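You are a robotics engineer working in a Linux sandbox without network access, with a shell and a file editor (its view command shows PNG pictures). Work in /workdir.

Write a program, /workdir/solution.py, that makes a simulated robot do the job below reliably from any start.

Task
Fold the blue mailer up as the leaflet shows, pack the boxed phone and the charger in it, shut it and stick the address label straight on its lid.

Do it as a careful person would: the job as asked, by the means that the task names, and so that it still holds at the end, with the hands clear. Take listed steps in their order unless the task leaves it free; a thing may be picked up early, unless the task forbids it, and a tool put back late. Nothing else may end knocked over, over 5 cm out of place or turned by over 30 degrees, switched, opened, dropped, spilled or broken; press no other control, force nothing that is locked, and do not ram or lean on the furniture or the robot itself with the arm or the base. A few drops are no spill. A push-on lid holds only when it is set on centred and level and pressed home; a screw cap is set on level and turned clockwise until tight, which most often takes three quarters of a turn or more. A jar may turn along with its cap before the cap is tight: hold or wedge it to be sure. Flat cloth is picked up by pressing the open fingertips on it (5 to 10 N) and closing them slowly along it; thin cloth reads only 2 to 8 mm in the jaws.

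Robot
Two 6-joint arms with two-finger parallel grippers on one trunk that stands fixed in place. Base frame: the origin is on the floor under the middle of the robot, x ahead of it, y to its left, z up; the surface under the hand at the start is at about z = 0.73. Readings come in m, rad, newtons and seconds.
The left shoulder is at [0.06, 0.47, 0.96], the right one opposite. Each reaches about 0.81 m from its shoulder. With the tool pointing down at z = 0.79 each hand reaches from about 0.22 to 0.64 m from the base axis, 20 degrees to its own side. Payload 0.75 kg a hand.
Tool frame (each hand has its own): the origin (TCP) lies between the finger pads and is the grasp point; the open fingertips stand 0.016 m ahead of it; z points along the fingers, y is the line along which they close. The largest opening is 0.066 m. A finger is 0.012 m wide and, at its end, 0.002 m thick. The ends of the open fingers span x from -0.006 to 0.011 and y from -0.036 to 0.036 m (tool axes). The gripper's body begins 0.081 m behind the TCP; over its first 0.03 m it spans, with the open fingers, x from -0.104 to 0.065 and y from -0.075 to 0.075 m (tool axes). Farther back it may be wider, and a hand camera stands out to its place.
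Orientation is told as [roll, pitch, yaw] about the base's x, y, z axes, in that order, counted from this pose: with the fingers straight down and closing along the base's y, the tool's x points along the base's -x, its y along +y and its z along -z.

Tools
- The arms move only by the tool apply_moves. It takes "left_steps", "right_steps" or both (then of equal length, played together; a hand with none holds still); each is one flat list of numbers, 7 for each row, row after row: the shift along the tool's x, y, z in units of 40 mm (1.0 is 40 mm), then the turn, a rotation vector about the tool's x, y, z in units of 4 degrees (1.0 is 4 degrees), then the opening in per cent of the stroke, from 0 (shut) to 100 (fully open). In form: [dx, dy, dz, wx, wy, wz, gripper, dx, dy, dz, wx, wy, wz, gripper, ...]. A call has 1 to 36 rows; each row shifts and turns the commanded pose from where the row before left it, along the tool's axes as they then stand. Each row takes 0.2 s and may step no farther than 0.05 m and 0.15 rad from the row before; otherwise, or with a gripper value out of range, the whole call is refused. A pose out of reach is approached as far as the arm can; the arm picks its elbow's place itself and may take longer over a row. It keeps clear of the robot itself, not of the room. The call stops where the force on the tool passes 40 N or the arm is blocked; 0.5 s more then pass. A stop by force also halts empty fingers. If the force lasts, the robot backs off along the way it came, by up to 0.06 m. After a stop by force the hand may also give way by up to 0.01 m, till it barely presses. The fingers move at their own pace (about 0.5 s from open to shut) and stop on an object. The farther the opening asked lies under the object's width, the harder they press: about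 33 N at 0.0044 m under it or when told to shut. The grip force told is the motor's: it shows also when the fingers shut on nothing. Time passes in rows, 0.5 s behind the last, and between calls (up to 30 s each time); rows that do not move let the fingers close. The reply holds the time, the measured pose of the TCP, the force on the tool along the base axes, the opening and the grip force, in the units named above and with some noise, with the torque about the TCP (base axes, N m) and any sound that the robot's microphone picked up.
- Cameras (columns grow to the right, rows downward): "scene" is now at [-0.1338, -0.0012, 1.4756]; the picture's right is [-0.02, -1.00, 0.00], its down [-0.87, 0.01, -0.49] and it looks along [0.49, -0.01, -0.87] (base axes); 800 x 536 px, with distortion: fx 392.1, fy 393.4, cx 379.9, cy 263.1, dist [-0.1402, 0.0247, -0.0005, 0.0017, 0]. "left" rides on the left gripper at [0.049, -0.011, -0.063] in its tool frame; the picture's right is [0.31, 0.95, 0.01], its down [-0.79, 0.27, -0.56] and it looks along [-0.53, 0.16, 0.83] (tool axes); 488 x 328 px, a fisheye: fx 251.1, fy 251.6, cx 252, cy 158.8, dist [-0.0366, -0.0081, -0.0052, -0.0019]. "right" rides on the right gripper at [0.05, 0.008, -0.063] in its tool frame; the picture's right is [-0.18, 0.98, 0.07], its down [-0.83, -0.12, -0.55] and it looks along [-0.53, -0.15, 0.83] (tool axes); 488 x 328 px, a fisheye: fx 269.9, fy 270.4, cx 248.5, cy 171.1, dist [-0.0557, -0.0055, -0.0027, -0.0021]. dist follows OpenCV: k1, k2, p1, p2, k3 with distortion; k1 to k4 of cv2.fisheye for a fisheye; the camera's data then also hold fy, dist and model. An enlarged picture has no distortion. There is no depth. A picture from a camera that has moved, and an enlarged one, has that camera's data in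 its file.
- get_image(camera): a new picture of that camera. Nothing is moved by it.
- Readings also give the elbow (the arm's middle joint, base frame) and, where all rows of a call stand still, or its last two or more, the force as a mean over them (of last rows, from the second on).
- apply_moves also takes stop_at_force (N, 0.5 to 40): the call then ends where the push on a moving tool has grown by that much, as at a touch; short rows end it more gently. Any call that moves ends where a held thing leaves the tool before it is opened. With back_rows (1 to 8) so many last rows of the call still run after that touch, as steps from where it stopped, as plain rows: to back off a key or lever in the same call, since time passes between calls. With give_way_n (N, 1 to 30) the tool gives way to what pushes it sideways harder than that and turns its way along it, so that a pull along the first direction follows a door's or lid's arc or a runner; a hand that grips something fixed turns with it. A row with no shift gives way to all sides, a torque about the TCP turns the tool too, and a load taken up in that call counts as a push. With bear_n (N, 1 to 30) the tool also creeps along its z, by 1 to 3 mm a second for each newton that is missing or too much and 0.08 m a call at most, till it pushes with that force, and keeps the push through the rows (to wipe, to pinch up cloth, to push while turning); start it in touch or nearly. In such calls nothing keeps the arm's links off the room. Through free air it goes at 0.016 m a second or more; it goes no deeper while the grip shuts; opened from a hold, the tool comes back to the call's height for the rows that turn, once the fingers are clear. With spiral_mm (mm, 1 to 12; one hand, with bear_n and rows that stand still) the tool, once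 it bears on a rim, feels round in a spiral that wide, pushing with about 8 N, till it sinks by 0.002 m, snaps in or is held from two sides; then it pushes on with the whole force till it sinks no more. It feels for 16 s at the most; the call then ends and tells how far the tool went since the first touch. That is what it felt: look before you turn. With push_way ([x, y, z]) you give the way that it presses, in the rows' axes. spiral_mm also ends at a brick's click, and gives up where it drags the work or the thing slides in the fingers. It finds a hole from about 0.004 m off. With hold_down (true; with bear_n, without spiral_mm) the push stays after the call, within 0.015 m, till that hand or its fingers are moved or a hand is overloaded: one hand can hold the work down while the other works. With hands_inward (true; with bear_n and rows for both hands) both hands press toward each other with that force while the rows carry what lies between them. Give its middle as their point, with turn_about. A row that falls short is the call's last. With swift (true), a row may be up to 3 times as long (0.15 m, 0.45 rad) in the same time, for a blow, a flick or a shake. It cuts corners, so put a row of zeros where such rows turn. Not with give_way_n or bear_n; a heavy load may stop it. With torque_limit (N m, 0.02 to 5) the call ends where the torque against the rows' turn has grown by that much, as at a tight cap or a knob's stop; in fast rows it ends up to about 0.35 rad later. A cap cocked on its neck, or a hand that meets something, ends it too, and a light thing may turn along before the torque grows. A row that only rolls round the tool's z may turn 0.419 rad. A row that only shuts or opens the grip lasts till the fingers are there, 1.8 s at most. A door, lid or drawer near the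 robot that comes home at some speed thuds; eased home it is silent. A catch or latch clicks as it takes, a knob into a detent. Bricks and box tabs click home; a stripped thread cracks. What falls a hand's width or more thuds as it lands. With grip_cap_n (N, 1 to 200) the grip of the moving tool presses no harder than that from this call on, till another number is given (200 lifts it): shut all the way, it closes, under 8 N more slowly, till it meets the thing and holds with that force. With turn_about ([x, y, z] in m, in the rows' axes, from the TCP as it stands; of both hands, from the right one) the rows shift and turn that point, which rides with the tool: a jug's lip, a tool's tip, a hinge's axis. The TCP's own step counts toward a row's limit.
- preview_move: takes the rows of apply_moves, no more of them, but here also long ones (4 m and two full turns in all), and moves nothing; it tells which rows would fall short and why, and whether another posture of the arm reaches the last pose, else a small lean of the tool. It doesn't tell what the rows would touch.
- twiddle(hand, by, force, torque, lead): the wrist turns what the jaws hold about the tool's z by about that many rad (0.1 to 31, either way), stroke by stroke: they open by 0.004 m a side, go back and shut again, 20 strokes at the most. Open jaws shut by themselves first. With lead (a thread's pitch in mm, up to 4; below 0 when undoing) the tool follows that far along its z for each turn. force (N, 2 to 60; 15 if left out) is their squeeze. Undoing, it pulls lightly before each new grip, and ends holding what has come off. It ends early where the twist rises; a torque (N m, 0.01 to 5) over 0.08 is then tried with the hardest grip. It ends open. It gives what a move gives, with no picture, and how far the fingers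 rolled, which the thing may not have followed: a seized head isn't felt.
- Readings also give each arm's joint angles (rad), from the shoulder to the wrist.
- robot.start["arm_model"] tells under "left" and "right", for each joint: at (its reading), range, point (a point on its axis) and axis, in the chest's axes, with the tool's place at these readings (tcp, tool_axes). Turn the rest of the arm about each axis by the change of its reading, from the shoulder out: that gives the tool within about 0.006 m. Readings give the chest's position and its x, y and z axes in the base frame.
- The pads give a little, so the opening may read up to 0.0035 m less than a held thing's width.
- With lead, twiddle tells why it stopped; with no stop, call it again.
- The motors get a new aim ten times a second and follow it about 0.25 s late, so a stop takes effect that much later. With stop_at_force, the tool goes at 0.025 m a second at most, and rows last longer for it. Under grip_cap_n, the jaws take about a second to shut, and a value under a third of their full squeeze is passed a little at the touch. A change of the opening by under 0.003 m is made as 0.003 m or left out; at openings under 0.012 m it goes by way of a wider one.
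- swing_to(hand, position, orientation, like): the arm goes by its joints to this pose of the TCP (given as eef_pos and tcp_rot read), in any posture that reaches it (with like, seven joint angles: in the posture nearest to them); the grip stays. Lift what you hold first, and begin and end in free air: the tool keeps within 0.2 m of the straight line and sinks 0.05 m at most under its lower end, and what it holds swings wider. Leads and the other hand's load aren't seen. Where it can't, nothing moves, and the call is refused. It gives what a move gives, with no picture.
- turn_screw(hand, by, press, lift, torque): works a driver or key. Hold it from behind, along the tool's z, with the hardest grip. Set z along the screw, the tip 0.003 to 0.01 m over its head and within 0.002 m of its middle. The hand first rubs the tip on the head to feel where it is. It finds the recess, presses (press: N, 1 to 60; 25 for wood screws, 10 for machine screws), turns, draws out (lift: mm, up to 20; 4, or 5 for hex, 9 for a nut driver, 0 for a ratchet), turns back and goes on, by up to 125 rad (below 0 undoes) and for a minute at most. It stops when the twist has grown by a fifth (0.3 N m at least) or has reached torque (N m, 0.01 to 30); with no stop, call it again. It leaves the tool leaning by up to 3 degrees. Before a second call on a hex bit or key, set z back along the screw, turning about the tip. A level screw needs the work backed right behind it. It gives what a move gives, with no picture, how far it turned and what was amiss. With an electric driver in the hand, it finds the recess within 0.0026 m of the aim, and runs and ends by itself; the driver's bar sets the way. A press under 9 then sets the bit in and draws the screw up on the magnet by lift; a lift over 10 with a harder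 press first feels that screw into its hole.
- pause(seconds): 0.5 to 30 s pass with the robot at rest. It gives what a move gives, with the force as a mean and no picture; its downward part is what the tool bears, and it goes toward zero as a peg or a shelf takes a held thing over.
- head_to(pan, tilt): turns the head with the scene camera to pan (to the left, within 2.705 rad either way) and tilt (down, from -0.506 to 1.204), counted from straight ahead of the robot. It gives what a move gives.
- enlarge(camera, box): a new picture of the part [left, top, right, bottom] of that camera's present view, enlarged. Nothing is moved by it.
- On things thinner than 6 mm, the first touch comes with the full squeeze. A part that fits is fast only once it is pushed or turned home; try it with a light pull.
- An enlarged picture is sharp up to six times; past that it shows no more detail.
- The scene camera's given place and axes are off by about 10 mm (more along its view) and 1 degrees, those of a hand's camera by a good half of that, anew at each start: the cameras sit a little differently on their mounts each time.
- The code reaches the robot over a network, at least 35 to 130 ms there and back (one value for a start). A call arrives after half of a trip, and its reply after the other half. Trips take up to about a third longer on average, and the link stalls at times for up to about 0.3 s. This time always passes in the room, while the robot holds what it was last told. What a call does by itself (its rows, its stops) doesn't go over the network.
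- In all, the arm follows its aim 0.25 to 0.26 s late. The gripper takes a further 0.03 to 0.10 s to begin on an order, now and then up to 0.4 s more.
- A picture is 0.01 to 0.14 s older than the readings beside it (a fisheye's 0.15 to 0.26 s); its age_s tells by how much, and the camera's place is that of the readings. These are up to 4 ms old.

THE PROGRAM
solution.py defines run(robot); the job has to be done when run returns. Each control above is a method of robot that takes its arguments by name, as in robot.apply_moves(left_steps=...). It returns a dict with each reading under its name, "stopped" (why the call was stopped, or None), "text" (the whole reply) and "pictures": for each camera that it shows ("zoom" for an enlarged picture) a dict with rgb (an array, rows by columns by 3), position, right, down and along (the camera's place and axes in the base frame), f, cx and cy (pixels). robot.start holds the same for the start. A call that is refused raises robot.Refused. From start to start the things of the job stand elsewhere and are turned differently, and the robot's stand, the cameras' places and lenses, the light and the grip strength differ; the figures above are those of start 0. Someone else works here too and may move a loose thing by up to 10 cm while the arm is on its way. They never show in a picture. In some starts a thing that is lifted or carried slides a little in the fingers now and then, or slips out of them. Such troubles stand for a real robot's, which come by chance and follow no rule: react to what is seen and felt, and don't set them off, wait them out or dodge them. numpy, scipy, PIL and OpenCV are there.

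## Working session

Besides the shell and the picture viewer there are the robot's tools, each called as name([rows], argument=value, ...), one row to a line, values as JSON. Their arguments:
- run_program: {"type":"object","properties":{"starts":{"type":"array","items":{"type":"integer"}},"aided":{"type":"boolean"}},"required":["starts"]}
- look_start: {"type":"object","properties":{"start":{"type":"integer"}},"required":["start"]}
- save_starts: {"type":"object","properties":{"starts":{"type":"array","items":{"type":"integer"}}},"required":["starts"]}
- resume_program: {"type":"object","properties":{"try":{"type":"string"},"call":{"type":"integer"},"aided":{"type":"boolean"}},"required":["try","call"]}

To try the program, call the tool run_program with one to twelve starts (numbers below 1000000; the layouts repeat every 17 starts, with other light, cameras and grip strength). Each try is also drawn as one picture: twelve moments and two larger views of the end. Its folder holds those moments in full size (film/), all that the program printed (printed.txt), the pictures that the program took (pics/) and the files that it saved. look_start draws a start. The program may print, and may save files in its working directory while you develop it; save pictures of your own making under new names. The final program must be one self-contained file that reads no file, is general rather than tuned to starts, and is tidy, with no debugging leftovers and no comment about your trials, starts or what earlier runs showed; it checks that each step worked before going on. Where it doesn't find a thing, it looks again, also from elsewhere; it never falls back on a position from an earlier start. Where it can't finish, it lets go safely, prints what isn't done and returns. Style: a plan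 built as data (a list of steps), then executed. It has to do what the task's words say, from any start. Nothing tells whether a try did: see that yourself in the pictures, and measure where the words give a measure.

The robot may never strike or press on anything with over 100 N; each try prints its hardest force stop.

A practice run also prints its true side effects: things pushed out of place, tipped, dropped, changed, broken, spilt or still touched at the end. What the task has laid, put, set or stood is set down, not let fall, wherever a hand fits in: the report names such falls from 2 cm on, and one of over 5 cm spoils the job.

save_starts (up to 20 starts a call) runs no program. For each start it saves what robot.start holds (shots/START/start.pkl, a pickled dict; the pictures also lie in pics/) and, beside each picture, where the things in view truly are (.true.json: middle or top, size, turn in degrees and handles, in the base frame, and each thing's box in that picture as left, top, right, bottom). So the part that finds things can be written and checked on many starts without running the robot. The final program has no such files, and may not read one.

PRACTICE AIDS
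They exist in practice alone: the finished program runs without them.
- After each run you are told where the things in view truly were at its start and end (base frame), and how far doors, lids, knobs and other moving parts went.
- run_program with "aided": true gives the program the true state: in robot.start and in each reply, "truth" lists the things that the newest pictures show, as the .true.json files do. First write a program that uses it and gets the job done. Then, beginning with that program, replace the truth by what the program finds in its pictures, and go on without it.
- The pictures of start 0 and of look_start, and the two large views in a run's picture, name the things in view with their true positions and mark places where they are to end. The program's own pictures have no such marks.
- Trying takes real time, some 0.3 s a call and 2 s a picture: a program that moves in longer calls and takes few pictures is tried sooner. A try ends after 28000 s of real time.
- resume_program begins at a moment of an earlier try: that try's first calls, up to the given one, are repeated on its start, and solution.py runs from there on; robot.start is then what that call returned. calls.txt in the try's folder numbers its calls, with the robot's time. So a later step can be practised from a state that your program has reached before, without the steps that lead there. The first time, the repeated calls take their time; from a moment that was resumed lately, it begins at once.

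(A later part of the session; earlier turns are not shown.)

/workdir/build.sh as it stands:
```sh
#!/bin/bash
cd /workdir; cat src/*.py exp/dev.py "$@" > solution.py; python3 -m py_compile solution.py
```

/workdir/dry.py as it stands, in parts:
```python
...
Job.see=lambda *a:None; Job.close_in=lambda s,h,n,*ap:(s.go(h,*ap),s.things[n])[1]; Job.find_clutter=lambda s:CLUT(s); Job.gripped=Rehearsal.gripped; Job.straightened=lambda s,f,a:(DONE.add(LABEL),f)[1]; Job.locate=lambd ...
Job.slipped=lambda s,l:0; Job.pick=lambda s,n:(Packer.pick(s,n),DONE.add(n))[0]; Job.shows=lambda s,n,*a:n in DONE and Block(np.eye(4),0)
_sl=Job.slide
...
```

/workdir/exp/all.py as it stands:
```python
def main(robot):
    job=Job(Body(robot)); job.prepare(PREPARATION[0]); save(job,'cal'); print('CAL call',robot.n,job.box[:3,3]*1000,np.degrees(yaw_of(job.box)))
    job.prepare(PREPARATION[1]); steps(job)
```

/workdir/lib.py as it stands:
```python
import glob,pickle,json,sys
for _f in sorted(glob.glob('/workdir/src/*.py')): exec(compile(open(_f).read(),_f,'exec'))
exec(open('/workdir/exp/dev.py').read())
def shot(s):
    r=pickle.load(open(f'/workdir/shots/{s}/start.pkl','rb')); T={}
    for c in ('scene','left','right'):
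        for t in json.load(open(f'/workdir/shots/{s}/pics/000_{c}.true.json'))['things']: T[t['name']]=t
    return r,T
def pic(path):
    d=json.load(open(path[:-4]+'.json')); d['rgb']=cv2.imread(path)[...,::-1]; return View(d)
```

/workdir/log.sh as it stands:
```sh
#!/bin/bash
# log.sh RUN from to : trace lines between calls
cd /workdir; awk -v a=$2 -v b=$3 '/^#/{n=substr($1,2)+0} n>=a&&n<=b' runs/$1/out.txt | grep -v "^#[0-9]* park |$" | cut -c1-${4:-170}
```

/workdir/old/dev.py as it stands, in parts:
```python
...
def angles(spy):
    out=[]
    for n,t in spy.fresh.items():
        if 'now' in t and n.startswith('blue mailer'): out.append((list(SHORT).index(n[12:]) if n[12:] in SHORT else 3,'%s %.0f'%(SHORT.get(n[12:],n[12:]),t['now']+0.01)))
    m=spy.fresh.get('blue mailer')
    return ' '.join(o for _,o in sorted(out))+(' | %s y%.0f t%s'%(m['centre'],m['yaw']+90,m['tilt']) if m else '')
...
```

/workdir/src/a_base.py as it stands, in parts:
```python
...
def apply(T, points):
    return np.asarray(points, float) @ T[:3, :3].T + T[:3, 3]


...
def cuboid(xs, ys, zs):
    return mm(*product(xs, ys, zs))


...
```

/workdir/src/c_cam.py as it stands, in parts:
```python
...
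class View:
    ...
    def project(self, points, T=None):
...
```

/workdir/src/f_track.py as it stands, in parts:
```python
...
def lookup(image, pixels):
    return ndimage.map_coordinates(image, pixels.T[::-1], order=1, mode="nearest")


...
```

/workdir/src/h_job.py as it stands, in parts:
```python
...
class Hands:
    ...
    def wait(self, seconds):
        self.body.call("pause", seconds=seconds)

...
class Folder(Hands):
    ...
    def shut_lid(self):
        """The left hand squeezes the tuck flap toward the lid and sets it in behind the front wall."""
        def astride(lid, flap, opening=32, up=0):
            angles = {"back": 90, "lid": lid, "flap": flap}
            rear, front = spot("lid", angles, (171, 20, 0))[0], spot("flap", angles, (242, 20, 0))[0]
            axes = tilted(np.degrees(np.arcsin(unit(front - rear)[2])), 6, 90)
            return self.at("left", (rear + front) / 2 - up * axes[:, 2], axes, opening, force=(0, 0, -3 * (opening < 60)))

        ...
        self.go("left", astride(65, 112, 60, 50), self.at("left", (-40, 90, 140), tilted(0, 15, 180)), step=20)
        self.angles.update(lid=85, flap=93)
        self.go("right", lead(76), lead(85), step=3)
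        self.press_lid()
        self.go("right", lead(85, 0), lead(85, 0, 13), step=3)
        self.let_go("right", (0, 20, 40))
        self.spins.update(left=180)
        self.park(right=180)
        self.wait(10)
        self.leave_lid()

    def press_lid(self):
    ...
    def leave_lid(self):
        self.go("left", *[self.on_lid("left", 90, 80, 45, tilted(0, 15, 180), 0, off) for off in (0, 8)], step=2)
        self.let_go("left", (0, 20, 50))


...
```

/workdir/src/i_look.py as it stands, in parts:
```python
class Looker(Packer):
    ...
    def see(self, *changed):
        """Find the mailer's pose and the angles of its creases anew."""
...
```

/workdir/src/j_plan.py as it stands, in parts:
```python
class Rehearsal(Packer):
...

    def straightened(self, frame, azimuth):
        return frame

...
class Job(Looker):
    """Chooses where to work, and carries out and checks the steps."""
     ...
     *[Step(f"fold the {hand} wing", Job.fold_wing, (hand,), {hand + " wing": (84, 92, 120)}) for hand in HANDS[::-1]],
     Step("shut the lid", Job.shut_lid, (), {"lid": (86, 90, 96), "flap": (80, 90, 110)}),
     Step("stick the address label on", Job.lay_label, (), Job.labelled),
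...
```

```bash
cd /workdir; ./log.sh 080_start21 420 470 170 | head -36; tail -4 runs/080_start21/out.txt
```

```text
#420 bend R[-50 -59 105] e[4 -2 2] F[-1 -2 3] g2.0 | L51
#422 bend R[-45 -59 110] e[1 -2 0] F[-1 -1 -2] g2.0 | L47 T78 ph(364 65 737 y-94 t0)
#424 shut_lid L[-12 22 135] e[1 -1 1] F[1 -1 2] g65.5 |
#426 shut_lid L[-17 19 111] e[1 -1 1] F[1 -1 1] g65.5 |
#427 release R[-43 -59 113] e[1 -1 2] F[-1 -2 -2] g14.0 | L41
#428 release R[-54 -125 106] e[-1 1 0] F[1 2 -5] g14.0 |
#430 shut_lid L[-13 20 103] e[-2 0 -1] F[1 -3 1] g31.5 | L53 T106 box(374 65 727 y-4 t0) ph(369 65 737 y-94 t0) ch(363 54 754 y-94 t0)
#432 shut_lid L[-22 17 86] e[0 -3 7] F[0 0 2] g32.3 | L66 box(377 65 727 y-5 t0) ph(371 65 737 y-95 t0) ch(365 54 754 y-94 t0)
#434 shut_lid R[-5 -44 100] e[-1 1 1] F[1 1 1] g0.0 | T105
#436 shut_lid R[-10 -45 86] e[-3 0 -4] F[2 1 4] g0.0 | L72 T103
#438 shut_lid L[-23 18 84] e[0 -2 5] F[1 -2 -2] g60.0 |
#440 shut_lid L[-41 91 139] e[-1 1 -1] F[-1 0 -1] g0.0 |
#442 shut_lid R[-15 -46 67] e[-1 -1 -2] F[0 0 5] g0.0 | L87 T93
#443 press_lid L[-29 45 77] e[-1 0 -1] F[1 -1 2] g0.0 |
#444 press_lid L[-31 46 59] e[-3 1 -3] F[2 -1 4] g0.0 | F89 L90 T90
#446 shut_lid R[-14 -45 81] e[-1 0 1] F[3 5 -3] g0.0 |
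#447 let_go R[-11 -64 122] e[0 0 1] F[3 5 -3] g0.0 |
#450 leave_lid L[-30 45 68] e[-1 0 -2] F[-1 1 -3] g0.0 |
#451 let_go L[-25 65 119] e[1 0 -1] F[4 -2 -2] g0.0 |
#453 SEE t1217 m0.000 box(383 67 y-4.6) err(6 2 0.3) L93/90 T90/89 | 
STEP 22 stick the address label on call 453 t 1217
#455 close_in R[105 -422 76] e[-2 0 0] F[-3 2 4] g21.0 |
#456 REC addre scene yes s0.98 sh1.00 496 -320 y-2.7 err(6 6 0.3) | 
#457 peel R[112 -397 73] e[-2 0 -3] F[-4 1 3] g21.0 |
#458 peel R[113 -397 74] e[-2 1 -2] F[-6 -2 9] g0.3 | lab(490 -326 803 y-3 t0)
#459 peel R[113 -397 115] e[-1 1 0] F[3 -1 -4] g0.0 | lab(490 -327 834 y-2 t19)
#460 peel R[114 -396 145] e[0 1 0] F[4 -1 -3] g0.0 | lab(491 -327 864 y-1 t19)
#461 lay_label R[-30 -34 104] e[-1 1 -1] F[0 -2 2] g0.0 | lab(380 42 819 y-3 t22)
#462 REC addre scene yes s0.72 sh0.93 388 46 y-6.2 err(8 4 -3.2) | 
#463 lay_label L[-1 38 72] e[-2 -1 1] F[1 0 2] g38.2 |
#464 lay_label L[-2 39 61] e[-3 0 0] F[-3 3 9] g40.5 |
#465 lay_label R[-38 -32 72] e[-1 -1 -1] F[-2 -4 4] g0.0 | lab(373 46 793 y-5 t10)
#466 lay_label L[1 -6 62] e[0 0 1] F[-1 2 8] g41.0 | T88 lab(373 47 793 y-4 t21)
#467 lay_label R[-38 -29 76] e[-1 1 4] F[-6 -9 12] g8.5 | lab(373 48 795 y-5 t28)
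#468 lay_label R[-45 -55 73] e[1 0 1] F[3 3 -4] g10.0 | lab(373 45 788 y-4 t6)
#469 lay_label R[-49 -99 131] e[1 1 1] F[1 0 -3] g10.0 |
#489 park |
#490 SEE t1313 m0.000 box(384 67 y-5.0) err(6 2 -0.1)  | 
#491 REC addre scene yes s1.00 sh1.00 379 48 y-3.3 err(6 3 0.7) | 
END 24 call 491 t 1314
```

```bash
cd /workdir && ./ed <<'EOF'
sub('h','opening=32, up=0','opening=28.5, up=0')
sub('h','''        self.wait(10)
        self.leave_lid()
''','''        self.angles.update(lid=90, flap=90)
        self.wait(10)
        self.leave_lid()
''')
sub('j','Job.shut_lid, (), {"lid": (86, 90, 96), "flap": (80, 90, 110)})','Job.shut_lid, (), Job.tucked)')
sub('i','''    def straightened(''','''    def tucked(self):
        """The front wall's cut edge shows all along only with the flap behind it."""
        tracker = self.tracker()
        rim = apply(self.box, cuboid(range(-56, -47), [*range(-55, -14, 4), *range(15, 56, 4)], (60,)))
        shows = lookup(tracker.to_cut, tracker.view.project(rim)).reshape(9, -1).min(0) < 3
        if shows.mean() > 0.6 and self.angles["lid"] > 62:
            return True
        self.angles.update(flap=68)
        self.see("lid")
        return False

    def straightened(''')
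EOF
sed -i 's/^Job.slipped=/Job.tucked=lambda s:True; Job.slipped=/' dry.py; ./build.sh exp/truth.py exp/all.py
```

```text
(no output)
```

run_program(starts=[21,22,0,18,19,23,24,25,27,28,30,32], aided=true)

```text
start 21: the program ran to its end; ended at 1209 s after 439 calls; force stops 0; side effects: none; picture: runs/081_start21/film.png
truly, at the start (base frame, m): blue mailer middle [0.355, -0.042, 0.727], turned -88.0 degrees; boxed phone middle [0.532, 0.398, 0.734], turned 56.0 degrees; blue mailer inside top [0.359, -0.042, 0.728], turned -88.0 degrees; charger middle [0.443, 0.217, 0.734], turned -104.0 degrees; address label middle [0.49, -0.326, 0.801], turned -93.0 degrees; blue mailer left inner wall middle [0.348, 0.146, 0.727], turned to -0.0 degrees (shut 90.0, open 0.0); blue mailer left wall top middle [0.349, 0.114, 0.727], turned to -0.0 degrees (shut 90.0, open 0.0); blue mailer left back ear middle [0.43, 0.073, 0.727], turned to 0.0 degrees (shut 90.0, open 0.0); blue mailer right outer wall middle [0.36, -0.165, 0.727], turned to -0.0 degrees (shut 90.0, open 0.0); blue mailer right front ear middle [0.28, -0.158, 0.727], turned to -0.0 degrees (shut 90.0, open 0.0); blue mailer front wall middle [0.275, -0.045, 0.727], turned to 0.0 degrees (shut 90.0, open 0.0); blue mailer left lid wing middle [0.512, 0.067, 0.727], turned to 0.0 degrees (shut 90.0, open 0.0); blue mailer right wall top middle [0.361, -0.198, 0.727], turned to -0.0 degrees (shut 90.0, open 0.0); blue mailer left outer wall middle [0.351, 0.081, 0.727], turned to -0.0 degrees (shut 90.0, open 0.0); blue mailer right back ear middle [0.439, -0.151, 0.727], turned to 0.0 degrees (shut 90.0, open 0.0); blue mailer back wall middle [0.436, -0.039, 0.727],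 turned to -0.0 degrees (shut 90.0, open 0.0)
truly, at the end (base frame, m): blue mailer middle [0.326, 0.067, 0.727], turned -88.0 degrees; charger middle [0.326, 0.061, 0.754], turned -89.0 degrees; address label middle [0.323, 0.048, 0.785], turned -87.0 degrees; blue mailer left wall top middle [0.323, 0.158, 0.786], turned to 83.4 degrees (shut 90.0, open 0.0); blue mailer right wall top middle [0.329, -0.023, 0.786], turned to 91.1 degrees (shut 90.0, open 0.0); blue mailer left outer wall middle [0.323, 0.161, 0.757], turned to 89.6 degrees (shut 90.0, open 0.0); blue mailer right outer wall middle [0.329, -0.026, 0.757], turned to 89.5 degrees (shut 90.0, open 0.0); blue mailer left front ear middle [0.293, 0.157, 0.755], turned to 89.4 degrees (shut 90.0, open 0.0); blue mailer right front ear middle [0.3, -0.024, 0.755], turned to 89.4 degrees (shut 90.0, open 0.0); blue mailer left inner wall middle [0.323, 0.154, 0.758], turned to 95.9 degrees (shut 90.0, open 0.0); blue mailer left lid wing middle [0.324, 0.15, 0.762], turned to 89.0 degrees (shut 90.0, open 0.0); blue mailer right lid wing middle [0.33, -0.015, 0.762], turned to 89.0 degrees (shut 90.0, open 0.0); blue mailer right inner wall middle [0.329, -0.019, 0.757], turned to 88.2 degrees (shut 90.0, open 0.0); blue mailer lid middle [0.326, 0.067, 0.784], turned to 91.5 degrees (shut 90.0, open 0.0); blue mailer front wall middle [0.274, 0.066, 0.756], turned to 89.3 degrees (shut 90.0, open 0.0); blue mailer tuck flap middle [0.277, 0.066, 0.755], turned to 88.1 degrees (shut 90.0, open 0.0)
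truly, parts that move: blue mailer left inner wall turns from 90 (shut) to 0 (open) degrees: -0 at the start, -0 to 110.7 on the way, 95.9 at the end; blue mailer left wall top turns from 90 (shut) to 0 (open) degrees: -0 at the start, -0 to 99.4 on the way, 83.4 at the end; blue mailer left back ear turns from 90 (shut) to 0 (open) degrees: 0 at the start, -6.7 to 161.1 on the way, 89.5 at the end; blue mailer right outer wall turns from 90 (shut) to 0 (open) degrees: -0 at the start, -0 to 90.4 on the way, 89.5 at the end; blue mailer right front ear turns from 90 (shut) to 0 (open) degrees: -0 at the start, -9.5 to 163.2 on the way, 89.4 at the end; blue mailer front wall turns from 90 (shut) to 0 (open) degrees: 0 at the start, 0 to 139.4 on the way, 89.3 at the end; blue mailer left lid wing turns from 90 (shut) to 0 (open) degrees: 0 at the start, -17 to 150.3 on the way, 89 at the end; blue mailer right wall top turns from 90 (shut) to 0 (open) degrees: -0 at the start, -0 to 92.7 on the way, 91.1 at the end

start 22: the program ran to its end; ended at 1270 s after 469 calls; force stops 0; side effects: none; picture: runs/081_start22/film.png
truly, at the start (base frame, m): blue mailer middle [0.294, 0.073, 0.732], turned -123.0 degrees; boxed phone middle [0.418, 0.439, 0.739], turned -101.0 degrees; blue mailer inside top [0.297, 0.071, 0.734], turned -123.0 degrees; charger middle [0.267, 0.32, 0.739], turned 128.0 degrees; address label middle [0.428, -0.215, 0.806], turned -114.0 degrees; blue mailer back wall middle [0.362, 0.029, 0.732], turned to -0.0 degrees (shut 90.0, open 0.0); blue mailer lid middle [0.429, -0.014, 0.732], turned to -0.0 degrees (shut 90.0, open 0.0); blue mailer right back ear middle [0.3, -0.065, 0.732], turned to 0.0 degrees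 (shut 90.0, open 0.0); blue mailer left back ear middle [0.421, 0.125, 0.732], turned to 0.0 degrees (shut 90.0, open 0.0); blue mailer right lid wing middle [0.373, -0.101, 0.732], turned to 0.0 degrees (shut 90.0, open 0.0); blue mailer right outer wall middle [0.227, -0.031, 0.732], turned to -0.0 degrees (shut 90.0, open 0.0); blue mailer left lid wing middle [0.485, 0.073, 0.732], turned to 0.0 degrees (shut 90.0, open 0.0); blue mailer left outer wall middle [0.36, 0.176, 0.732], turned to -0.0 degrees (shut 90.0, open 0.0); blue mailer front wall middle [0.226, 0.116, 0.732], turned to 0.0 degrees (shut 90.0, open 0.0); blue mailer right wall top middle [0.21, -0.059, 0.732], turned to -0.0 degrees (shut 90.0, open 0.0); blue mailer tuck flap middle [0.493, -0.054, 0.732], turned to -0.0 degrees (shut 90.0, open 0.0)
truly, at the end (base frame, m): blue mailer middle [0.314, 0.142, 0.732], turned -84.0 degrees; charger middle [0.321, 0.127, 0.759], turned 91.0 degrees; address label middle [0.317, 0.123, 0.791], turned -82.0 degrees; blue mailer left wall top middle [0.305, 0.232, 0.791], turned to 84.6 degrees (shut 90.0, open 0.0); blue mailer right wall top middle [0.324, 0.053, 0.791], turned to 91.2 degrees (shut 90.0, open 0.0); blue mailer left outer wall middle [0.304, 0.235, 0.762], turned to 89.5 degrees (shut 90.0, open 0.0); blue mailer right outer wall middle [0.324, 0.049, 0.762], turned to 89.5 degrees (shut 90.0, open 0.0); blue mailer left front ear middle [0.275, 0.229, 0.76], turned to 89.4 degrees (shut 90.0, open 0.0); blue mailer right front ear middle [0.295, 0.05, 0.76], turned to 89.4 degrees (shut 90.0, open 0.0); blue mailer left inner wall middle [0.305, 0.228, 0.763], turned to 94.7 degrees (shut 90.0, open 0.0); blue mailer left lid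 wing middle [0.307, 0.223, 0.767], turned to 93.1 degrees (shut 90.0, open 0.0); blue mailer right inner wall middle [0.324, 0.056, 0.762], turned to 88.1 degrees (shut 90.0, open 0.0); blue mailer right lid wing middle [0.324, 0.062, 0.767], turned to 92.2 degrees (shut 90.0, open 0.0); blue mailer lid middle [0.315, 0.142, 0.789], turned to 91.5 degrees (shut 90.0, open 0.0); label feeder middle [0.469, -0.233, 0.768], turned -114.0 degrees; blue mailer front wall middle [0.263, 0.137, 0.761], turned to 89.3 degrees (shut 90.0, open 0.0)
truly, parts that move: blue mailer back wall turns from 90 (shut) to 0 (open) degrees: -0 at the start, -0 to 140.1 on the way, 91.1 at the end; blue mailer lid turns from 90 (shut) to 0 (open) degrees: -0 at the start, -72.2 to 91.5 on the way, 91.5 at the end; blue mailer right back ear turns from 90 (shut) to 0 (open) degrees: 0 at the start, -1.2 to 164 on the way, 89.5 at the end; blue mailer left back ear turns from 90 (shut) to 0 (open) degrees: 0 at the start, -8.3 to 166.5 on the way, 89.5 at the end; blue mailer right lid wing turns from 90 (shut) to 0 (open) degrees: 0 at the start, -0.4 to 159.4 on the way, 92.2 at the end; blue mailer right outer wall turns from 90 (shut) to 0 (open) degrees: -0 at the start, -0.1 to 90.5 on the way, 89.5 at the end; blue mailer left lid wing turns from 90 (shut) to 0 (open) degrees: 0 at the start, -16.8 to 161 on the way, 93.1 at the end; blue mailer left outer wall turns from 90 (shut) to 0 (open) degrees: -0 at the start, -0.1 to 90.5 on the way, 89.5 at the end

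start 0: the program ran to its end; ended at 1232 s after 450 calls; force stops 0; side effects: none; picture: runs/081_start0/film.png
truly, at the start (base frame, m): blue mailer middle [0.317, -0.063, 0.732], turned -87.0 degrees; boxed phone middle [0.469, 0.3, 0.739], turned -59.0 degrees; blue mailer inside top [0.321, -0.062, 0.733], turned -87.0 degrees; charger middle [0.259, 0.244, 0.738], turned 174.0 degrees; address label middle [0.404, -0.347, 0.805], turned -83.0 degrees; blue mailer right back ear middle [0.403, -0.17, 0.732], turned to 0.0 degrees (shut 90.0, open 0.0); blue mailer right outer wall middle [0.324, -0.185, 0.732], turned to -0.0 degrees (shut 90.0, open 0.0); blue mailer right wall top middle [0.326, -0.218, 0.732], turned to -0.0 degrees (shut 90.0, open 0.0); blue mailer right inner wall middle [0.328, -0.25, 0.732], turned to -0.0 degrees (shut 90.0, open 0.0); blue mailer right lid wing middle [0.484, -0.157, 0.732], turned to 0.0 degrees (shut 90.0, open 0.0); blue mailer back wall middle [0.398, -0.058, 0.732], turned to -0.0 degrees (shut 90.0, open 0.0); label feeder middle [0.449, -0.342, 0.768], turned -83.0 degrees; blue mailer left inner wall middle [0.306, 0.125, 0.732], turned to -0.0 degrees (shut 90.0, open 0.0); blue mailer right front ear middle [0.244, -0.18, 0.732], turned to -0.0 degrees (shut 90.0, open 0.0); blue mailer lid middle [0.477, -0.053, 0.732], turned to -0.0 degrees (shut 90.0, open 0.0); blue mailer left wall top middle [0.308, 0.093, 0.732], turned to -0.0 degrees (shut 90.0, open 0.0)
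truly, at the end (base frame, m): blue mailer middle [0.337, 0.056, 0.732], turned -86.0 degrees; charger middle [0.337, 0.059, 0.758], turned 93.0 degrees; address label middle [0.338, 0.037, 0.79], turned -84.0 degrees; blue mailer left wall top middle [0.331, 0.146, 0.791], turned to 87.5 degrees (shut 90.0, open 0.0); blue mailer right wall top middle [0.344, -0.034, 0.791], turned to 91.2 degrees (shut 90.0, open 0.0); blue mailer left outer wall middle [0.331, 0.15, 0.761], turned to 89.5 degrees (shut 90.0, open 0.0); blue mailer right outer wall middle [0.344, -0.037, 0.761], turned to 89.5 degrees (shut 90.0, open 0.0); blue mailer left front ear middle [0.301, 0.144, 0.76], turned to 89.4 degrees (shut 90.0, open 0.0); blue mailer left inner wall middle [0.331, 0.142, 0.762], turned to 91.8 degrees (shut 90.0, open 0.0); blue mailer right front ear middle [0.315, -0.036, 0.76], turned to 89.4 degrees (shut 90.0, open 0.0); blue mailer left lid wing middle [0.333, 0.138, 0.767], turned to 90.0 degrees (shut 90.0, open 0.0); blue mailer right lid wing middle [0.344, -0.026, 0.767], turned to 89.0 degrees (shut 90.0, open 0.0); blue mailer right inner wall middle [0.344, -0.03, 0.762], turned to 88.1 degrees (shut 90.0, open 0.0); blue mailer lid middle [0.338, 0.056, 0.788], turned to 91.4 degrees (shut 90.0, open 0.0); label feeder middle [0.449, -0.342, 0.768], turned -83.0 degrees; blue mailer front wall middle [0.286, 0.053, 0.761], turned to 89.3 degrees (shut 90.0, open 0.0)
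truly, parts that move: blue mailer right back ear turns from 90 (shut) to 0 (open) degrees: 0 at the start, -1.2 to 164.3 on the way, 89.5 at the end; blue mailer right outer wall turns from 90 (shut) to 0 (open) degrees: -0 at the start, -0.1 to 90.5 on the way, 89.5 at the end; blue mailer right wall top turns from 90 (shut) to 0 (open) degrees: -0 at the start, -0 to 94.1 on the way, 91.2 at the end; blue mailer right inner wall turns from 90 (shut) to 0 (open) degrees: -0 at the start, -0 to 111.1 on the way, 88.1 at the end; blue mailer right lid wing turns from 90 (shut) to 0 (open) degrees: 0 at the start, 0 to 150 on the way, 89 at the end; blue mailer back wall turns from 90 (shut) to 0 (open) degrees: -0 at the start, -0 to 108.4 on the way, 91.2 at the end; blue mailer left inner wall turns from 90 (shut) to 0 (open) degrees: -0 at the start, -0 to 110.7 on the way, 91.8 at the end; blue mailer right front ear turns from 90 (shut) to 0 (open) degrees: -0 at the start, -13.7 to 171.5 on the way, 89.4 at the end

start 18: the program ran to its end; ended at 1307 s after 482 calls; force stops 0; side effects: none; picture: runs/081_start18/film.png
truly, at the start (base frame, m): blue mailer middle [0.324, -0.037, 0.734], turned -94.0 degrees; boxed phone middle [0.395, 0.352, 0.741], turned -53.0 degrees; blue mailer inside top [0.328, -0.037, 0.736], turned -94.0 degrees; charger middle [0.27, 0.309, 0.742], turned -124.0 degrees; address label middle [0.507, -0.308, 0.808], turned -49.0 degrees; blue mailer back wall middle [0.405, -0.042, 0.734], turned to -0.0 degrees (shut 90.0, open 0.0); blue mailer left inner wall middle [0.336, 0.151, 0.734], turned to -0.0 degrees (shut 90.0, open 0.0); blue mailer right outer wall middle [0.317, -0.159, 0.734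], turned to -0.0 degrees (shut 90.0, open 0.0); blue mailer right back ear middle [0.397, -0.154, 0.734], turned to 0.0 degrees (shut 90.0, open 0.0); blue mailer left wall top middle [0.334, 0.119, 0.734], turned to -0.0 degrees (shut 90.0, open 0.0); blue mailer front wall middle [0.244, -0.031, 0.734], turned to 0.0 degrees (shut 90.0, open 0.0); blue mailer right wall top middle [0.314, -0.192, 0.734], turned to -0.0 degrees (shut 90.0, open 0.0); blue mailer left outer wall middle [0.332, 0.086, 0.734], turned to -0.0 degrees (shut 90.0, open 0.0); blue mailer right front ear middle [0.238, -0.144, 0.734], turned to -0.0 degrees (shut 90.0, open 0.0); blue mailer left back ear middle [0.411, 0.071, 0.734], turned to 0.0 degrees (shut 90.0, open 0.0); blue mailer lid middle [0.484, -0.047, 0.734], turned to -0.0 degrees (shut 90.0, open 0.0)
truly, at the end (base frame, m): blue mailer middle [0.339, 0.081, 0.734], turned -85.0 degrees; charger middle [0.343, 0.071, 0.762], turned 93.0 degrees; address label middle [0.338, 0.063, 0.793], turned -84.0 degrees; blue mailer right wall top middle [0.347, -0.008, 0.793], turned to 92.6 degrees (shut 90.0, open 0.0); blue mailer left wall top middle [0.332, 0.171, 0.793], turned to 92.6 degrees (shut 90.0, open 0.0); blue mailer right outer wall middle [0.347, -0.012, 0.764], turned to 89.5 degrees (shut 90.0, open 0.0); blue mailer left outer wall middle [0.332, 0.175, 0.764], turned to 89.5 degrees (shut 90.0, open 0.0); blue mailer right front ear middle [0.317, -0.011, 0.763], turned to 89.5 degrees (shut 90.0, open 0.0); blue mailer left front ear middle [0.303, 0.169, 0.763], turned to 89.6 degrees (shut 90.0, open 0.0); blue mailer right inner wall middle [0.346, -0.005, 0.765], turned to 86.7 degrees (shut 90.0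, open 0.0); blue mailer left lid wing middle [0.334, 0.163, 0.77], turned to 89.8 degrees (shut 90.0, open 0.0); blue mailer left inner wall middle [0.333, 0.168, 0.765], turned to 86.7 degrees (shut 90.0, open 0.0); blue mailer right lid wing middle [0.347, 0.0, 0.77], turned to 91.6 degrees (shut 90.0, open 0.0); blue mailer lid middle [0.34, 0.081, 0.791], turned to 91.3 degrees (shut 90.0, open 0.0); blue mailer tuck flap middle [0.291, 0.078, 0.763], turned to 88.3 degrees (shut 90.0, open 0.0); blue mailer front wall middle [0.288, 0.077, 0.764], turned to 89.3 degrees (shut 90.0, open 0.0)
truly, parts that move: blue mailer back wall turns from 90 (shut) to 0 (open) degrees: -0 at the start, -0 to 109.4 on the way, 91.1 at the end; blue mailer left inner wall turns from 90 (shut) to 0 (open) degrees: -0 at the start, -0 to 110.5 on the way, 86.7 at the end; blue mailer right outer wall turns from 90 (shut) to 0 (open) degrees: -0 at the start, -0 to 90.5 on the way, 89.5 at the end; blue mailer right back ear turns from 90 (shut) to 0 (open) degrees: 0 at the start, -1.2 to 170.7 on the way, 89.8 at the end; blue mailer left wall top turns from 90 (shut) to 0 (open) degrees: -0 at the start, -0 to 99.6 on the way, 92.6 at the end; blue mailer front wall turns from 90 (shut) to 0 (open) degrees: 0 at the start, 0 to 139.7 on the way, 89.3 at the end; blue mailer right wall top turns from 90 (shut) to 0 (open) degrees: -0 at the start, -0 to 94.5 on the way, 92.6 at the end; blue mailer left outer wall turns from 90 (shut) to 0 (open) degrees: -0 at the start, -0.1 to 90.4 on the way, 89.5 at the end

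start 19: the program ran to its end; ended at 1208 s after 432 calls; force stops 0; side effects: none; picture: runs/081_start19/film.png
truly, at the start (base frame, m): blue mailer middle [0.351, -0.075, 0.733], turned -105.0 degrees; boxed phone middle [0.492, 0.336, 0.74], turned -8.0 degrees; blue mailer inside top [0.354, -0.076, 0.735], turned -105.0 degrees; charger middle [0.286, 0.322, 0.741], turned -132.0 degrees; address label middle [0.458, -0.342, 0.807], turned -114.0 degrees; blue mailer front wall middle [0.273, -0.054, 0.733], turned to 0.0 degrees (shut 90.0, open 0.0); blue mailer left inner wall middle [0.4, 0.106, 0.733], turned to -0.0 degrees (shut 90.0, open 0.0); blue mailer right front ear middle [0.244, -0.163, 0.733], turned to -0.0 degrees (shut 90.0, open 0.0); blue mailer left wall top middle [0.392, 0.075, 0.733], turned to -0.0 degrees (shut 90.0, open 0.0); blue mailer right outer wall middle [0.318, -0.194, 0.733], turned to -0.0 degrees (shut 90.0, open 0.0); blue mailer left front ear middle [0.303, 0.054, 0.733], turned to -0.0 degrees (shut 90.0, open 0.0); blue mailer right wall top middle [0.31, -0.225, 0.733], turned to -0.0 degrees (shut 90.0, open 0.0); blue mailer left outer wall middle [0.383, 0.044, 0.733], turned to -0.0 degrees (shut 90.0, open 0.0); blue mailer back wall middle [0.429, -0.096, 0.733], turned to -0.0 degrees (shut 90.0, open 0.0); blue mailer right back ear middle [0.398, -0.204, 0.733], turned to 0.0 degrees (shut 90.0, open 0.0); blue mailer right inner wall middle [0.301, -0.256, 0.733], turned to -0.0 degrees (shut 90.0, open 0.0)
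truly, at the end (base frame, m): blue mailer middle [0.321, 0.065, 0.733], turned -85.0 degrees; charger middle [0.324, 0.069, 0.761], turned 94.0 degrees; address label middle [0.319, 0.051, 0.792], turned -84.0 degrees; blue mailer right wall top middle [0.329, -0.025, 0.792], turned to 94.1 degrees (shut 90.0, open 0.0); blue mailer left wall top middle [0.313, 0.155, 0.792], turned to 94.0 degrees (shut 90.0, open 0.0); blue mailer right outer wall middle [0.329, -0.028, 0.763], turned to 89.6 degrees (shut 90.0, open 0.0); blue mailer left outer wall middle [0.313, 0.158, 0.763], turned to 89.6 degrees (shut 90.0, open 0.0); blue mailer right front ear middle [0.3, -0.027, 0.762], turned to 89.4 degrees (shut 90.0, open 0.0); blue mailer right lid wing middle [0.329, -0.017, 0.769], turned to 89.0 degrees (shut 90.0, open 0.0); blue mailer right inner wall middle [0.329, -0.021, 0.763], turned to 85.2 degrees (shut 90.0, open 0.0); blue mailer left front ear middle [0.284, 0.152, 0.762], turned to 89.4 degrees (shut 90.0, open 0.0); blue mailer left inner wall middle [0.314, 0.151, 0.763], turned to 85.3 degrees (shut 90.0, open 0.0); blue mailer left lid wing middle [0.315, 0.145, 0.769], turned to 94.7 degrees (shut 90.0, open 0.0); blue mailer lid middle [0.322, 0.065, 0.79], turned to 91.5 degrees (shut 90.0, open 0.0); blue mailer front wall middle [0.269, 0.06, 0.763], turned to 89.3 degrees (shut 90.0, open 0.0); blue mailer tuck flap middle [0.272, 0.061, 0.762], turned to 88.1 degrees (shut 90.0, open 0.0)
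truly, parts that move: blue mailer front wall turns from 90 (shut) to 0 (open) degrees: 0 at the start, 0 to 145.3 on the way, 89.3 at the end; blue mailer left inner wall turns from 90 (shut) to 0 (open) degrees: -0 at the start, -0 to 110.7 on the way, 85.3 at the end; blue mailer right front ear turns from 90 (shut) to 0 (open) degrees: -0 at the start, -25.1 to 171.4 on the way, 89.4 at the end; blue mailer left wall top turns from 90 (shut) to 0 (open) degrees: -0 at the start, -0 to 99.3 on the way, 94 at the end; blue mailer right outer wall turns from 90 (shut) to 0 (open) degrees: -0 at the start, -0 to 90.5 on the way, 89.6 at the end; blue mailer left front ear turns from 90 (shut) to 0 (open) degrees: -0 at the start, -25.1 to 163.1 on the way, 89.4 at the end; blue mailer right wall top turns from 90 (shut) to 0 (open) degrees: -0 at the start, -0 to 98.5 on the way, 94.1 at the end; blue mailer left outer wall turns from 90 (shut) to 0 (open) degrees: -0 at the start, -0.1 to 90.5 on the way, 89.6 at the end

start 23: the program ran to its end; ended at 1215 s after 444 calls; force stops 0; side effects: none; picture: runs/081_start23/film.png
truly, at the start (base frame, m): blue mailer middle [0.334, -0.061, 0.733], turned -82.0 degrees; boxed phone middle [0.45, 0.225, 0.74], turned 155.0 degrees; blue mailer inside top [0.338, -0.061, 0.735], turned -82.0 degrees; charger middle [0.332, 0.326, 0.74], turned 97.0 degrees; address label middle [0.45, -0.358, 0.807], turned -115.0 degrees; blue mailer left inner wall middle [0.307, 0.125, 0.733], turned to -0.0 degrees (shut 90.0, open 0.0); blue mailer left wall top middle [0.311, 0.093, 0.733], turned to -0.0 degrees (shut 90.0, open 0.0); blue mailer right outer wall middle [0.352, -0.183, 0.733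], turned to -0.0 degrees (shut 90.0, open 0.0); blue mailer right front ear middle [0.272, -0.184, 0.733], turned to -0.0 degrees (shut 90.0, open 0.0); blue mailer left outer wall middle [0.316, 0.06, 0.733], turned to -0.0 degrees (shut 90.0, open 0.0); blue mailer right wall top middle [0.357, -0.215, 0.733], turned to -0.0 degrees (shut 90.0, open 0.0); blue mailer left back ear middle [0.396, 0.062, 0.733], turned to 0.0 degrees (shut 90.0, open 0.0); blue mailer right inner wall middle [0.362, -0.247, 0.733], turned to -0.0 degrees (shut 90.0, open 0.0); blue mailer front wall middle [0.254, -0.073, 0.733], turned to 0.0 degrees (shut 90.0, open 0.0); blue mailer left front ear middle [0.239, 0.038, 0.733], turned to -0.0 degrees (shut 90.0, open 0.0); blue mailer right back ear middle [0.429, -0.161, 0.733], turned to 0.0 degrees (shut 90.0, open 0.0)
truly, at the end (base frame, m): blue mailer middle [0.353, 0.054, 0.733], turned -86.0 degrees; blue mailer inside top [0.357, 0.055, 0.735], turned -86.0 degrees; charger middle [0.357, 0.045, 0.76], turned 92.0 degrees; address label middle [0.355, 0.036, 0.792], turned -84.0 degrees; blue mailer right wall top middle [0.359, -0.036, 0.792], turned to 92.9 degrees (shut 90.0, open 0.0); blue mailer left wall top middle [0.348, 0.145, 0.792], turned to 93.8 degrees (shut 90.0, open 0.0); blue mailer right outer wall middle [0.36, -0.039, 0.763], turned to 89.6 degrees (shut 90.0, open 0.0); blue mailer left outer wall middle [0.347, 0.148, 0.763], turned to 89.5 degrees (shut 90.0, open 0.0); blue mailer right front ear middle [0.33, -0.037, 0.762], turned to 89.4 degrees (shut 90.0, open 0.0); blue mailer right lid wing middle [0.36, -0.028, 0.769], turned to 89.0 degrees (shut 90.0, open 0.0); blue mailer right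 inner wall middle [0.359, -0.032, 0.763], turned to 86.4 degrees (shut 90.0, open 0.0); blue mailer left front ear middle [0.318, 0.143, 0.762], turned to 89.4 degrees (shut 90.0, open 0.0); blue mailer left inner wall middle [0.348, 0.141, 0.763], turned to 85.5 degrees (shut 90.0, open 0.0); blue mailer left lid wing middle [0.349, 0.136, 0.769], turned to 90.5 degrees (shut 90.0, open 0.0); blue mailer right back ear middle [0.388, -0.033, 0.761], turned to 89.8 degrees (shut 90.0, open 0.0); grey lead middle [0.35, 0.435, 0.734]
truly, parts that move: blue mailer left inner wall turns from 90 (shut) to 0 (open) degrees: -0 at the start, -0 to 110.5 on the way, 85.5 at the end; blue mailer left wall top turns from 90 (shut) to 0 (open) degrees: -0 at the start, -0 to 99.4 on the way, 93.8 at the end; blue mailer right outer wall turns from 90 (shut) to 0 (open) degrees: -0 at the start, -0 to 90.5 on the way, 89.6 at the end; blue mailer right front ear turns from 90 (shut) to 0 (open) degrees: -0 at the start, -13 to 163.6 on the way, 89.4 at the end; blue mailer left outer wall turns from 90 (shut) to 0 (open) degrees: -0 at the start, -0.1 to 90.5 on the way, 89.5 at the end; blue mailer right wall top turns from 90 (shut) to 0 (open) degrees: -0 at the start, -0 to 94.6 on the way, 92.9 at the end; blue mailer left back ear turns from 90 (shut) to 0 (open) degrees: 0 at the start, -6.7 to 165.1 on the way, 89.5 at the end; blue mailer right inner wall turns from 90 (shut) to 0 (open) degrees: -0 at the start, -0 to 110.5 on the way, 86.4 at the end

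start 24: the program ran to its end; ended at 21 s after 33 calls; force stops 0; side effects: none; picture: runs/081_start24/film.png
truly, at the start (base frame, m): blue mailer middle [0.326, -0.028, 0.729], turned -94.0 degrees; boxed phone middle [0.386, 0.406, 0.736], turned -134.0 degrees; blue mailer inside top [0.33, -0.028, 0.73], turned -94.0 degrees; charger middle [0.543, 0.123, 0.736], turned 65.0 degrees; address label middle [0.442, -0.308, 0.803], turned -83.0 degrees; blue mailer left inner wall middle [0.338, 0.16, 0.729], turned to -0.0 degrees (shut 90.0, open 0.0); blue mailer left wall top middle [0.336, 0.128, 0.729], turned to -0.0 degrees (shut 90.0, open 0.0); blue mailer left outer wall middle [0.334, 0.095, 0.729], turned to -0.0 degrees (shut 90.0, open 0.0); blue mailer left back ear middle [0.413, 0.08, 0.729], turned to 0.0 degrees (shut 90.0, open 0.0); blue mailer left front ear middle [0.254, 0.09, 0.729], turned to -0.0 degrees (shut 90.0, open 0.0); blue mailer left lid wing middle [0.493, 0.066, 0.729], turned to 0.0 degrees (shut 90.0, open 0.0); blue mailer right outer wall middle [0.319, -0.15, 0.729], turned to -0.0 degrees (shut 90.0, open 0.0); blue mailer right wall top middle [0.317, -0.183, 0.729], turned to -0.0 degrees (shut 90.0, open 0.0); blue mailer right back ear middle [0.399, -0.145, 0.729], turned to 0.0 degrees (shut 90.0, open 0.0); blue mailer right inner wall middle [0.315, -0.215, 0.729], turned to -0.0 degrees (shut 90.0, open 0.0); blue mailer right front ear middle [0.24, -0.135, 0.729], turned to -0.0 degrees (shut 90.0, open 0.0)
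truly, at the end (base frame, m): blue mailer middle [0.326, -0.028, 0.729], turned -94.0 degrees; boxed phone middle [0.386, 0.406, 0.736], turned -134.0 degrees; blue mailer inside top [0.33, -0.028, 0.73], turned -94.0 degrees; charger middle [0.543, 0.123, 0.736], turned 65.0 degrees; address label middle [0.442, -0.308, 0.803], turned -83.0 degrees; grey lead middle [0.421, 0.563, 0.729]; blue mailer right inner wall middle [0.315, -0.215, 0.729], turned to -0.0 degrees (shut 90.0, open 0.0); label feeder middle [0.486, -0.302, 0.765], turned -83.0 degrees; blue mailer right wall top middle [0.317, -0.183, 0.729], turned to -0.0 degrees (shut 90.0, open 0.0); small grey plug middle [0.503, 0.472, 0.731], turned -140.0 degrees; black lead middle [0.38, 0.664, 0.731]; blue mailer right outer wall middle [0.319, -0.15, 0.729], turned to -0.0 degrees (shut 90.0, open 0.0); blue mailer left inner wall middle [0.338, 0.16, 0.729], turned to -0.0 degrees (shut 90.0, open 0.0); blue mailer right front ear middle [0.24, -0.135, 0.729], turned to -0.0 degrees (shut 90.0, open 0.0); wide grey plug middle [0.545, 0.51, 0.732], turned -137.0 degrees; blue mailer right back ear middle [0.399, -0.145, 0.729], turned to 0.0 degrees (shut 90.0, open 0.0)
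truly, parts that move: blue mailer left inner wall turns from 90 (shut) to 0 (open) degrees: -0 at the start, -0 to -0 on the way, -0 at the end; blue mailer left wall top turns from 90 (shut) to 0 (open) degrees: -0 at the start, -0 to -0 on the way, -0 at the end; blue mailer left outer wall turns from 90 (shut) to 0 (open) degrees: -0 at the start, -0 to -0 on the way, -0 at the end; blue mailer left back ear turns from 90 (shut) to 0 (open) degrees: 0 at the start, 0 to 0 on the way, 0 at the end; blue mailer left front ear turns from 90 (shut) to 0 (open) degrees: -0 at the start, -0 to -0 on the way, -0 at the end; blue mailer left lid wing turns from 90 (shut) to 0 (open) degrees: 0 at the start, 0 to 0 on the way, 0 at the end; blue mailer right outer wall turns from 90 (shut) to 0 (open) degrees: -0 at the start, -0 to -0 on the way, -0 at the end; blue mailer right wall top turns from 90 (shut) to 0 (open) degrees: -0 at the start, -0 to -0 on the way, -0 at the end

start 25: the program ran to its end; ended at 1243 s after 455 calls; force stops 0; side effects: none; picture: runs/081_start25/film.png
truly, at the start (base frame, m): blue mailer middle [0.338, 0.002, 0.728], turned -83.0 degrees; boxed phone middle [0.522, 0.42, 0.735], turned -39.0 degrees; blue mailer inside top [0.342, 0.002, 0.73], turned -83.0 degrees; charger middle [0.52, 0.267, 0.736], turned -76.0 degrees; address label middle [0.505, -0.302, 0.802], turned -90.0 degrees; blue mailer right outer wall middle [0.353, -0.12, 0.728], turned to -0.0 degrees (shut 90.0, open 0.0); blue mailer right wall top middle [0.357, -0.153, 0.728], turned to -0.0 degrees (shut 90.0, open 0.0); blue mailer right front ear middle [0.273, -0.12, 0.728], turned to -0.0 degrees (shut 90.0, open 0.0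); blue mailer right inner wall middle [0.361, -0.185, 0.728], turned to -0.0 degrees (shut 90.0, open 0.0); blue mailer right back ear middle [0.431, -0.1, 0.728], turned to 0.0 degrees (shut 90.0, open 0.0); blue mailer left inner wall middle [0.315, 0.188, 0.728], turned to -0.0 degrees (shut 90.0, open 0.0); blue mailer front wall middle [0.258, -0.008, 0.728], turned to 0.0 degrees (shut 90.0, open 0.0); blue mailer left wall top middle [0.319, 0.156, 0.728], turned to -0.0 degrees (shut 90.0, open 0.0); blue mailer back wall middle [0.418, 0.012, 0.728], turned to -0.0 degrees (shut 90.0, open 0.0); blue mailer left outer wall middle [0.323, 0.124, 0.728], turned to -0.0 degrees (shut 90.0, open 0.0); blue mailer right lid wing middle [0.51, -0.081, 0.728], turned to 0.0 degrees (shut 90.0, open 0.0)
truly, at the end (base frame, m): blue mailer middle [0.334, 0.078, 0.728], turned -86.0 degrees; charger middle [0.338, 0.073, 0.756], turned -88.0 degrees; address label middle [0.332, 0.058, 0.787], turned -84.0 degrees; blue mailer left wall top middle [0.328, 0.168, 0.787], turned to 89.6 degrees (shut 90.0, open 0.0); blue mailer right wall top middle [0.341, -0.012, 0.787], turned to 91.0 degrees (shut 90.0, open 0.0); blue mailer left outer wall middle [0.328, 0.171, 0.758], turned to 89.5 degrees (shut 90.0, open 0.0); blue mailer right outer wall middle [0.341, -0.016, 0.758], turned to 89.5 degrees (shut 90.0, open 0.0); blue mailer left front ear middle [0.299, 0.165, 0.757], turned to 89.4 degrees (shut 90.0, open 0.0); blue mailer left inner wall middle [0.328, 0.164, 0.759], turned to 89.7 degrees (shut 90.0, open 0.0); blue mailer left lid wing middle [0.33, 0.159, 0.764], turned to 90.9 degrees (shut 90.0, open 0.0); blue mailer right front ear middle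 [0.312, -0.014, 0.757], turned to 89.4 degrees (shut 90.0, open 0.0); blue mailer right lid wing middle [0.342, -0.005, 0.764], turned to 89.1 degrees (shut 90.0, open 0.0); blue mailer right inner wall middle [0.341, -0.009, 0.759], turned to 88.3 degrees (shut 90.0, open 0.0); blue mailer lid middle [0.335, 0.078, 0.785], turned to 91.5 degrees (shut 90.0, open 0.0); blue mailer front wall middle [0.283, 0.074, 0.758], turned to 89.3 degrees (shut 90.0, open 0.0); blue mailer tuck flap middle [0.286, 0.074, 0.757], turned to 88.1 degrees (shut 90.0, open 0.0)
truly, parts that move: blue mailer right outer wall turns from 90 (shut) to 0 (open) degrees: -0 at the start, -0 to 90.5 on the way, 89.5 at the end; blue mailer right wall top turns from 90 (shut) to 0 (open) degrees: -0 at the start, -0 to 96.9 on the way, 91 at the end; blue mailer right front ear turns from 90 (shut) to 0 (open) degrees: -0 at the start, -19.5 to 165.7 on the way, 89.4 at the end; blue mailer right inner wall turns from 90 (shut) to 0 (open) degrees: -0 at the start, -0 to 110.4 on the way, 88.3 at the end; blue mailer right back ear turns from 90 (shut) to 0 (open) degrees: 0 at the start, -1.1 to 162.9 on the way, 89.5 at the end; blue mailer left inner wall turns from 90 (shut) to 0 (open) degrees: -0 at the start, -0 to 110.4 on the way, 89.7 at the end; blue mailer front wall turns from 90 (shut) to 0 (open) degrees: 0 at the start, 0 to 143.3 on the way, 89.3 at the end; blue mailer left wall top turns from 90 (shut) to 0 (open) degrees: -0 at the start, -0 to 99.4 on the way, 89.6 at the end

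start 27: the program ran to its end; ended at 21 s after 33 calls; force stops 0; side effects: none; picture: runs/081_start27/film.png
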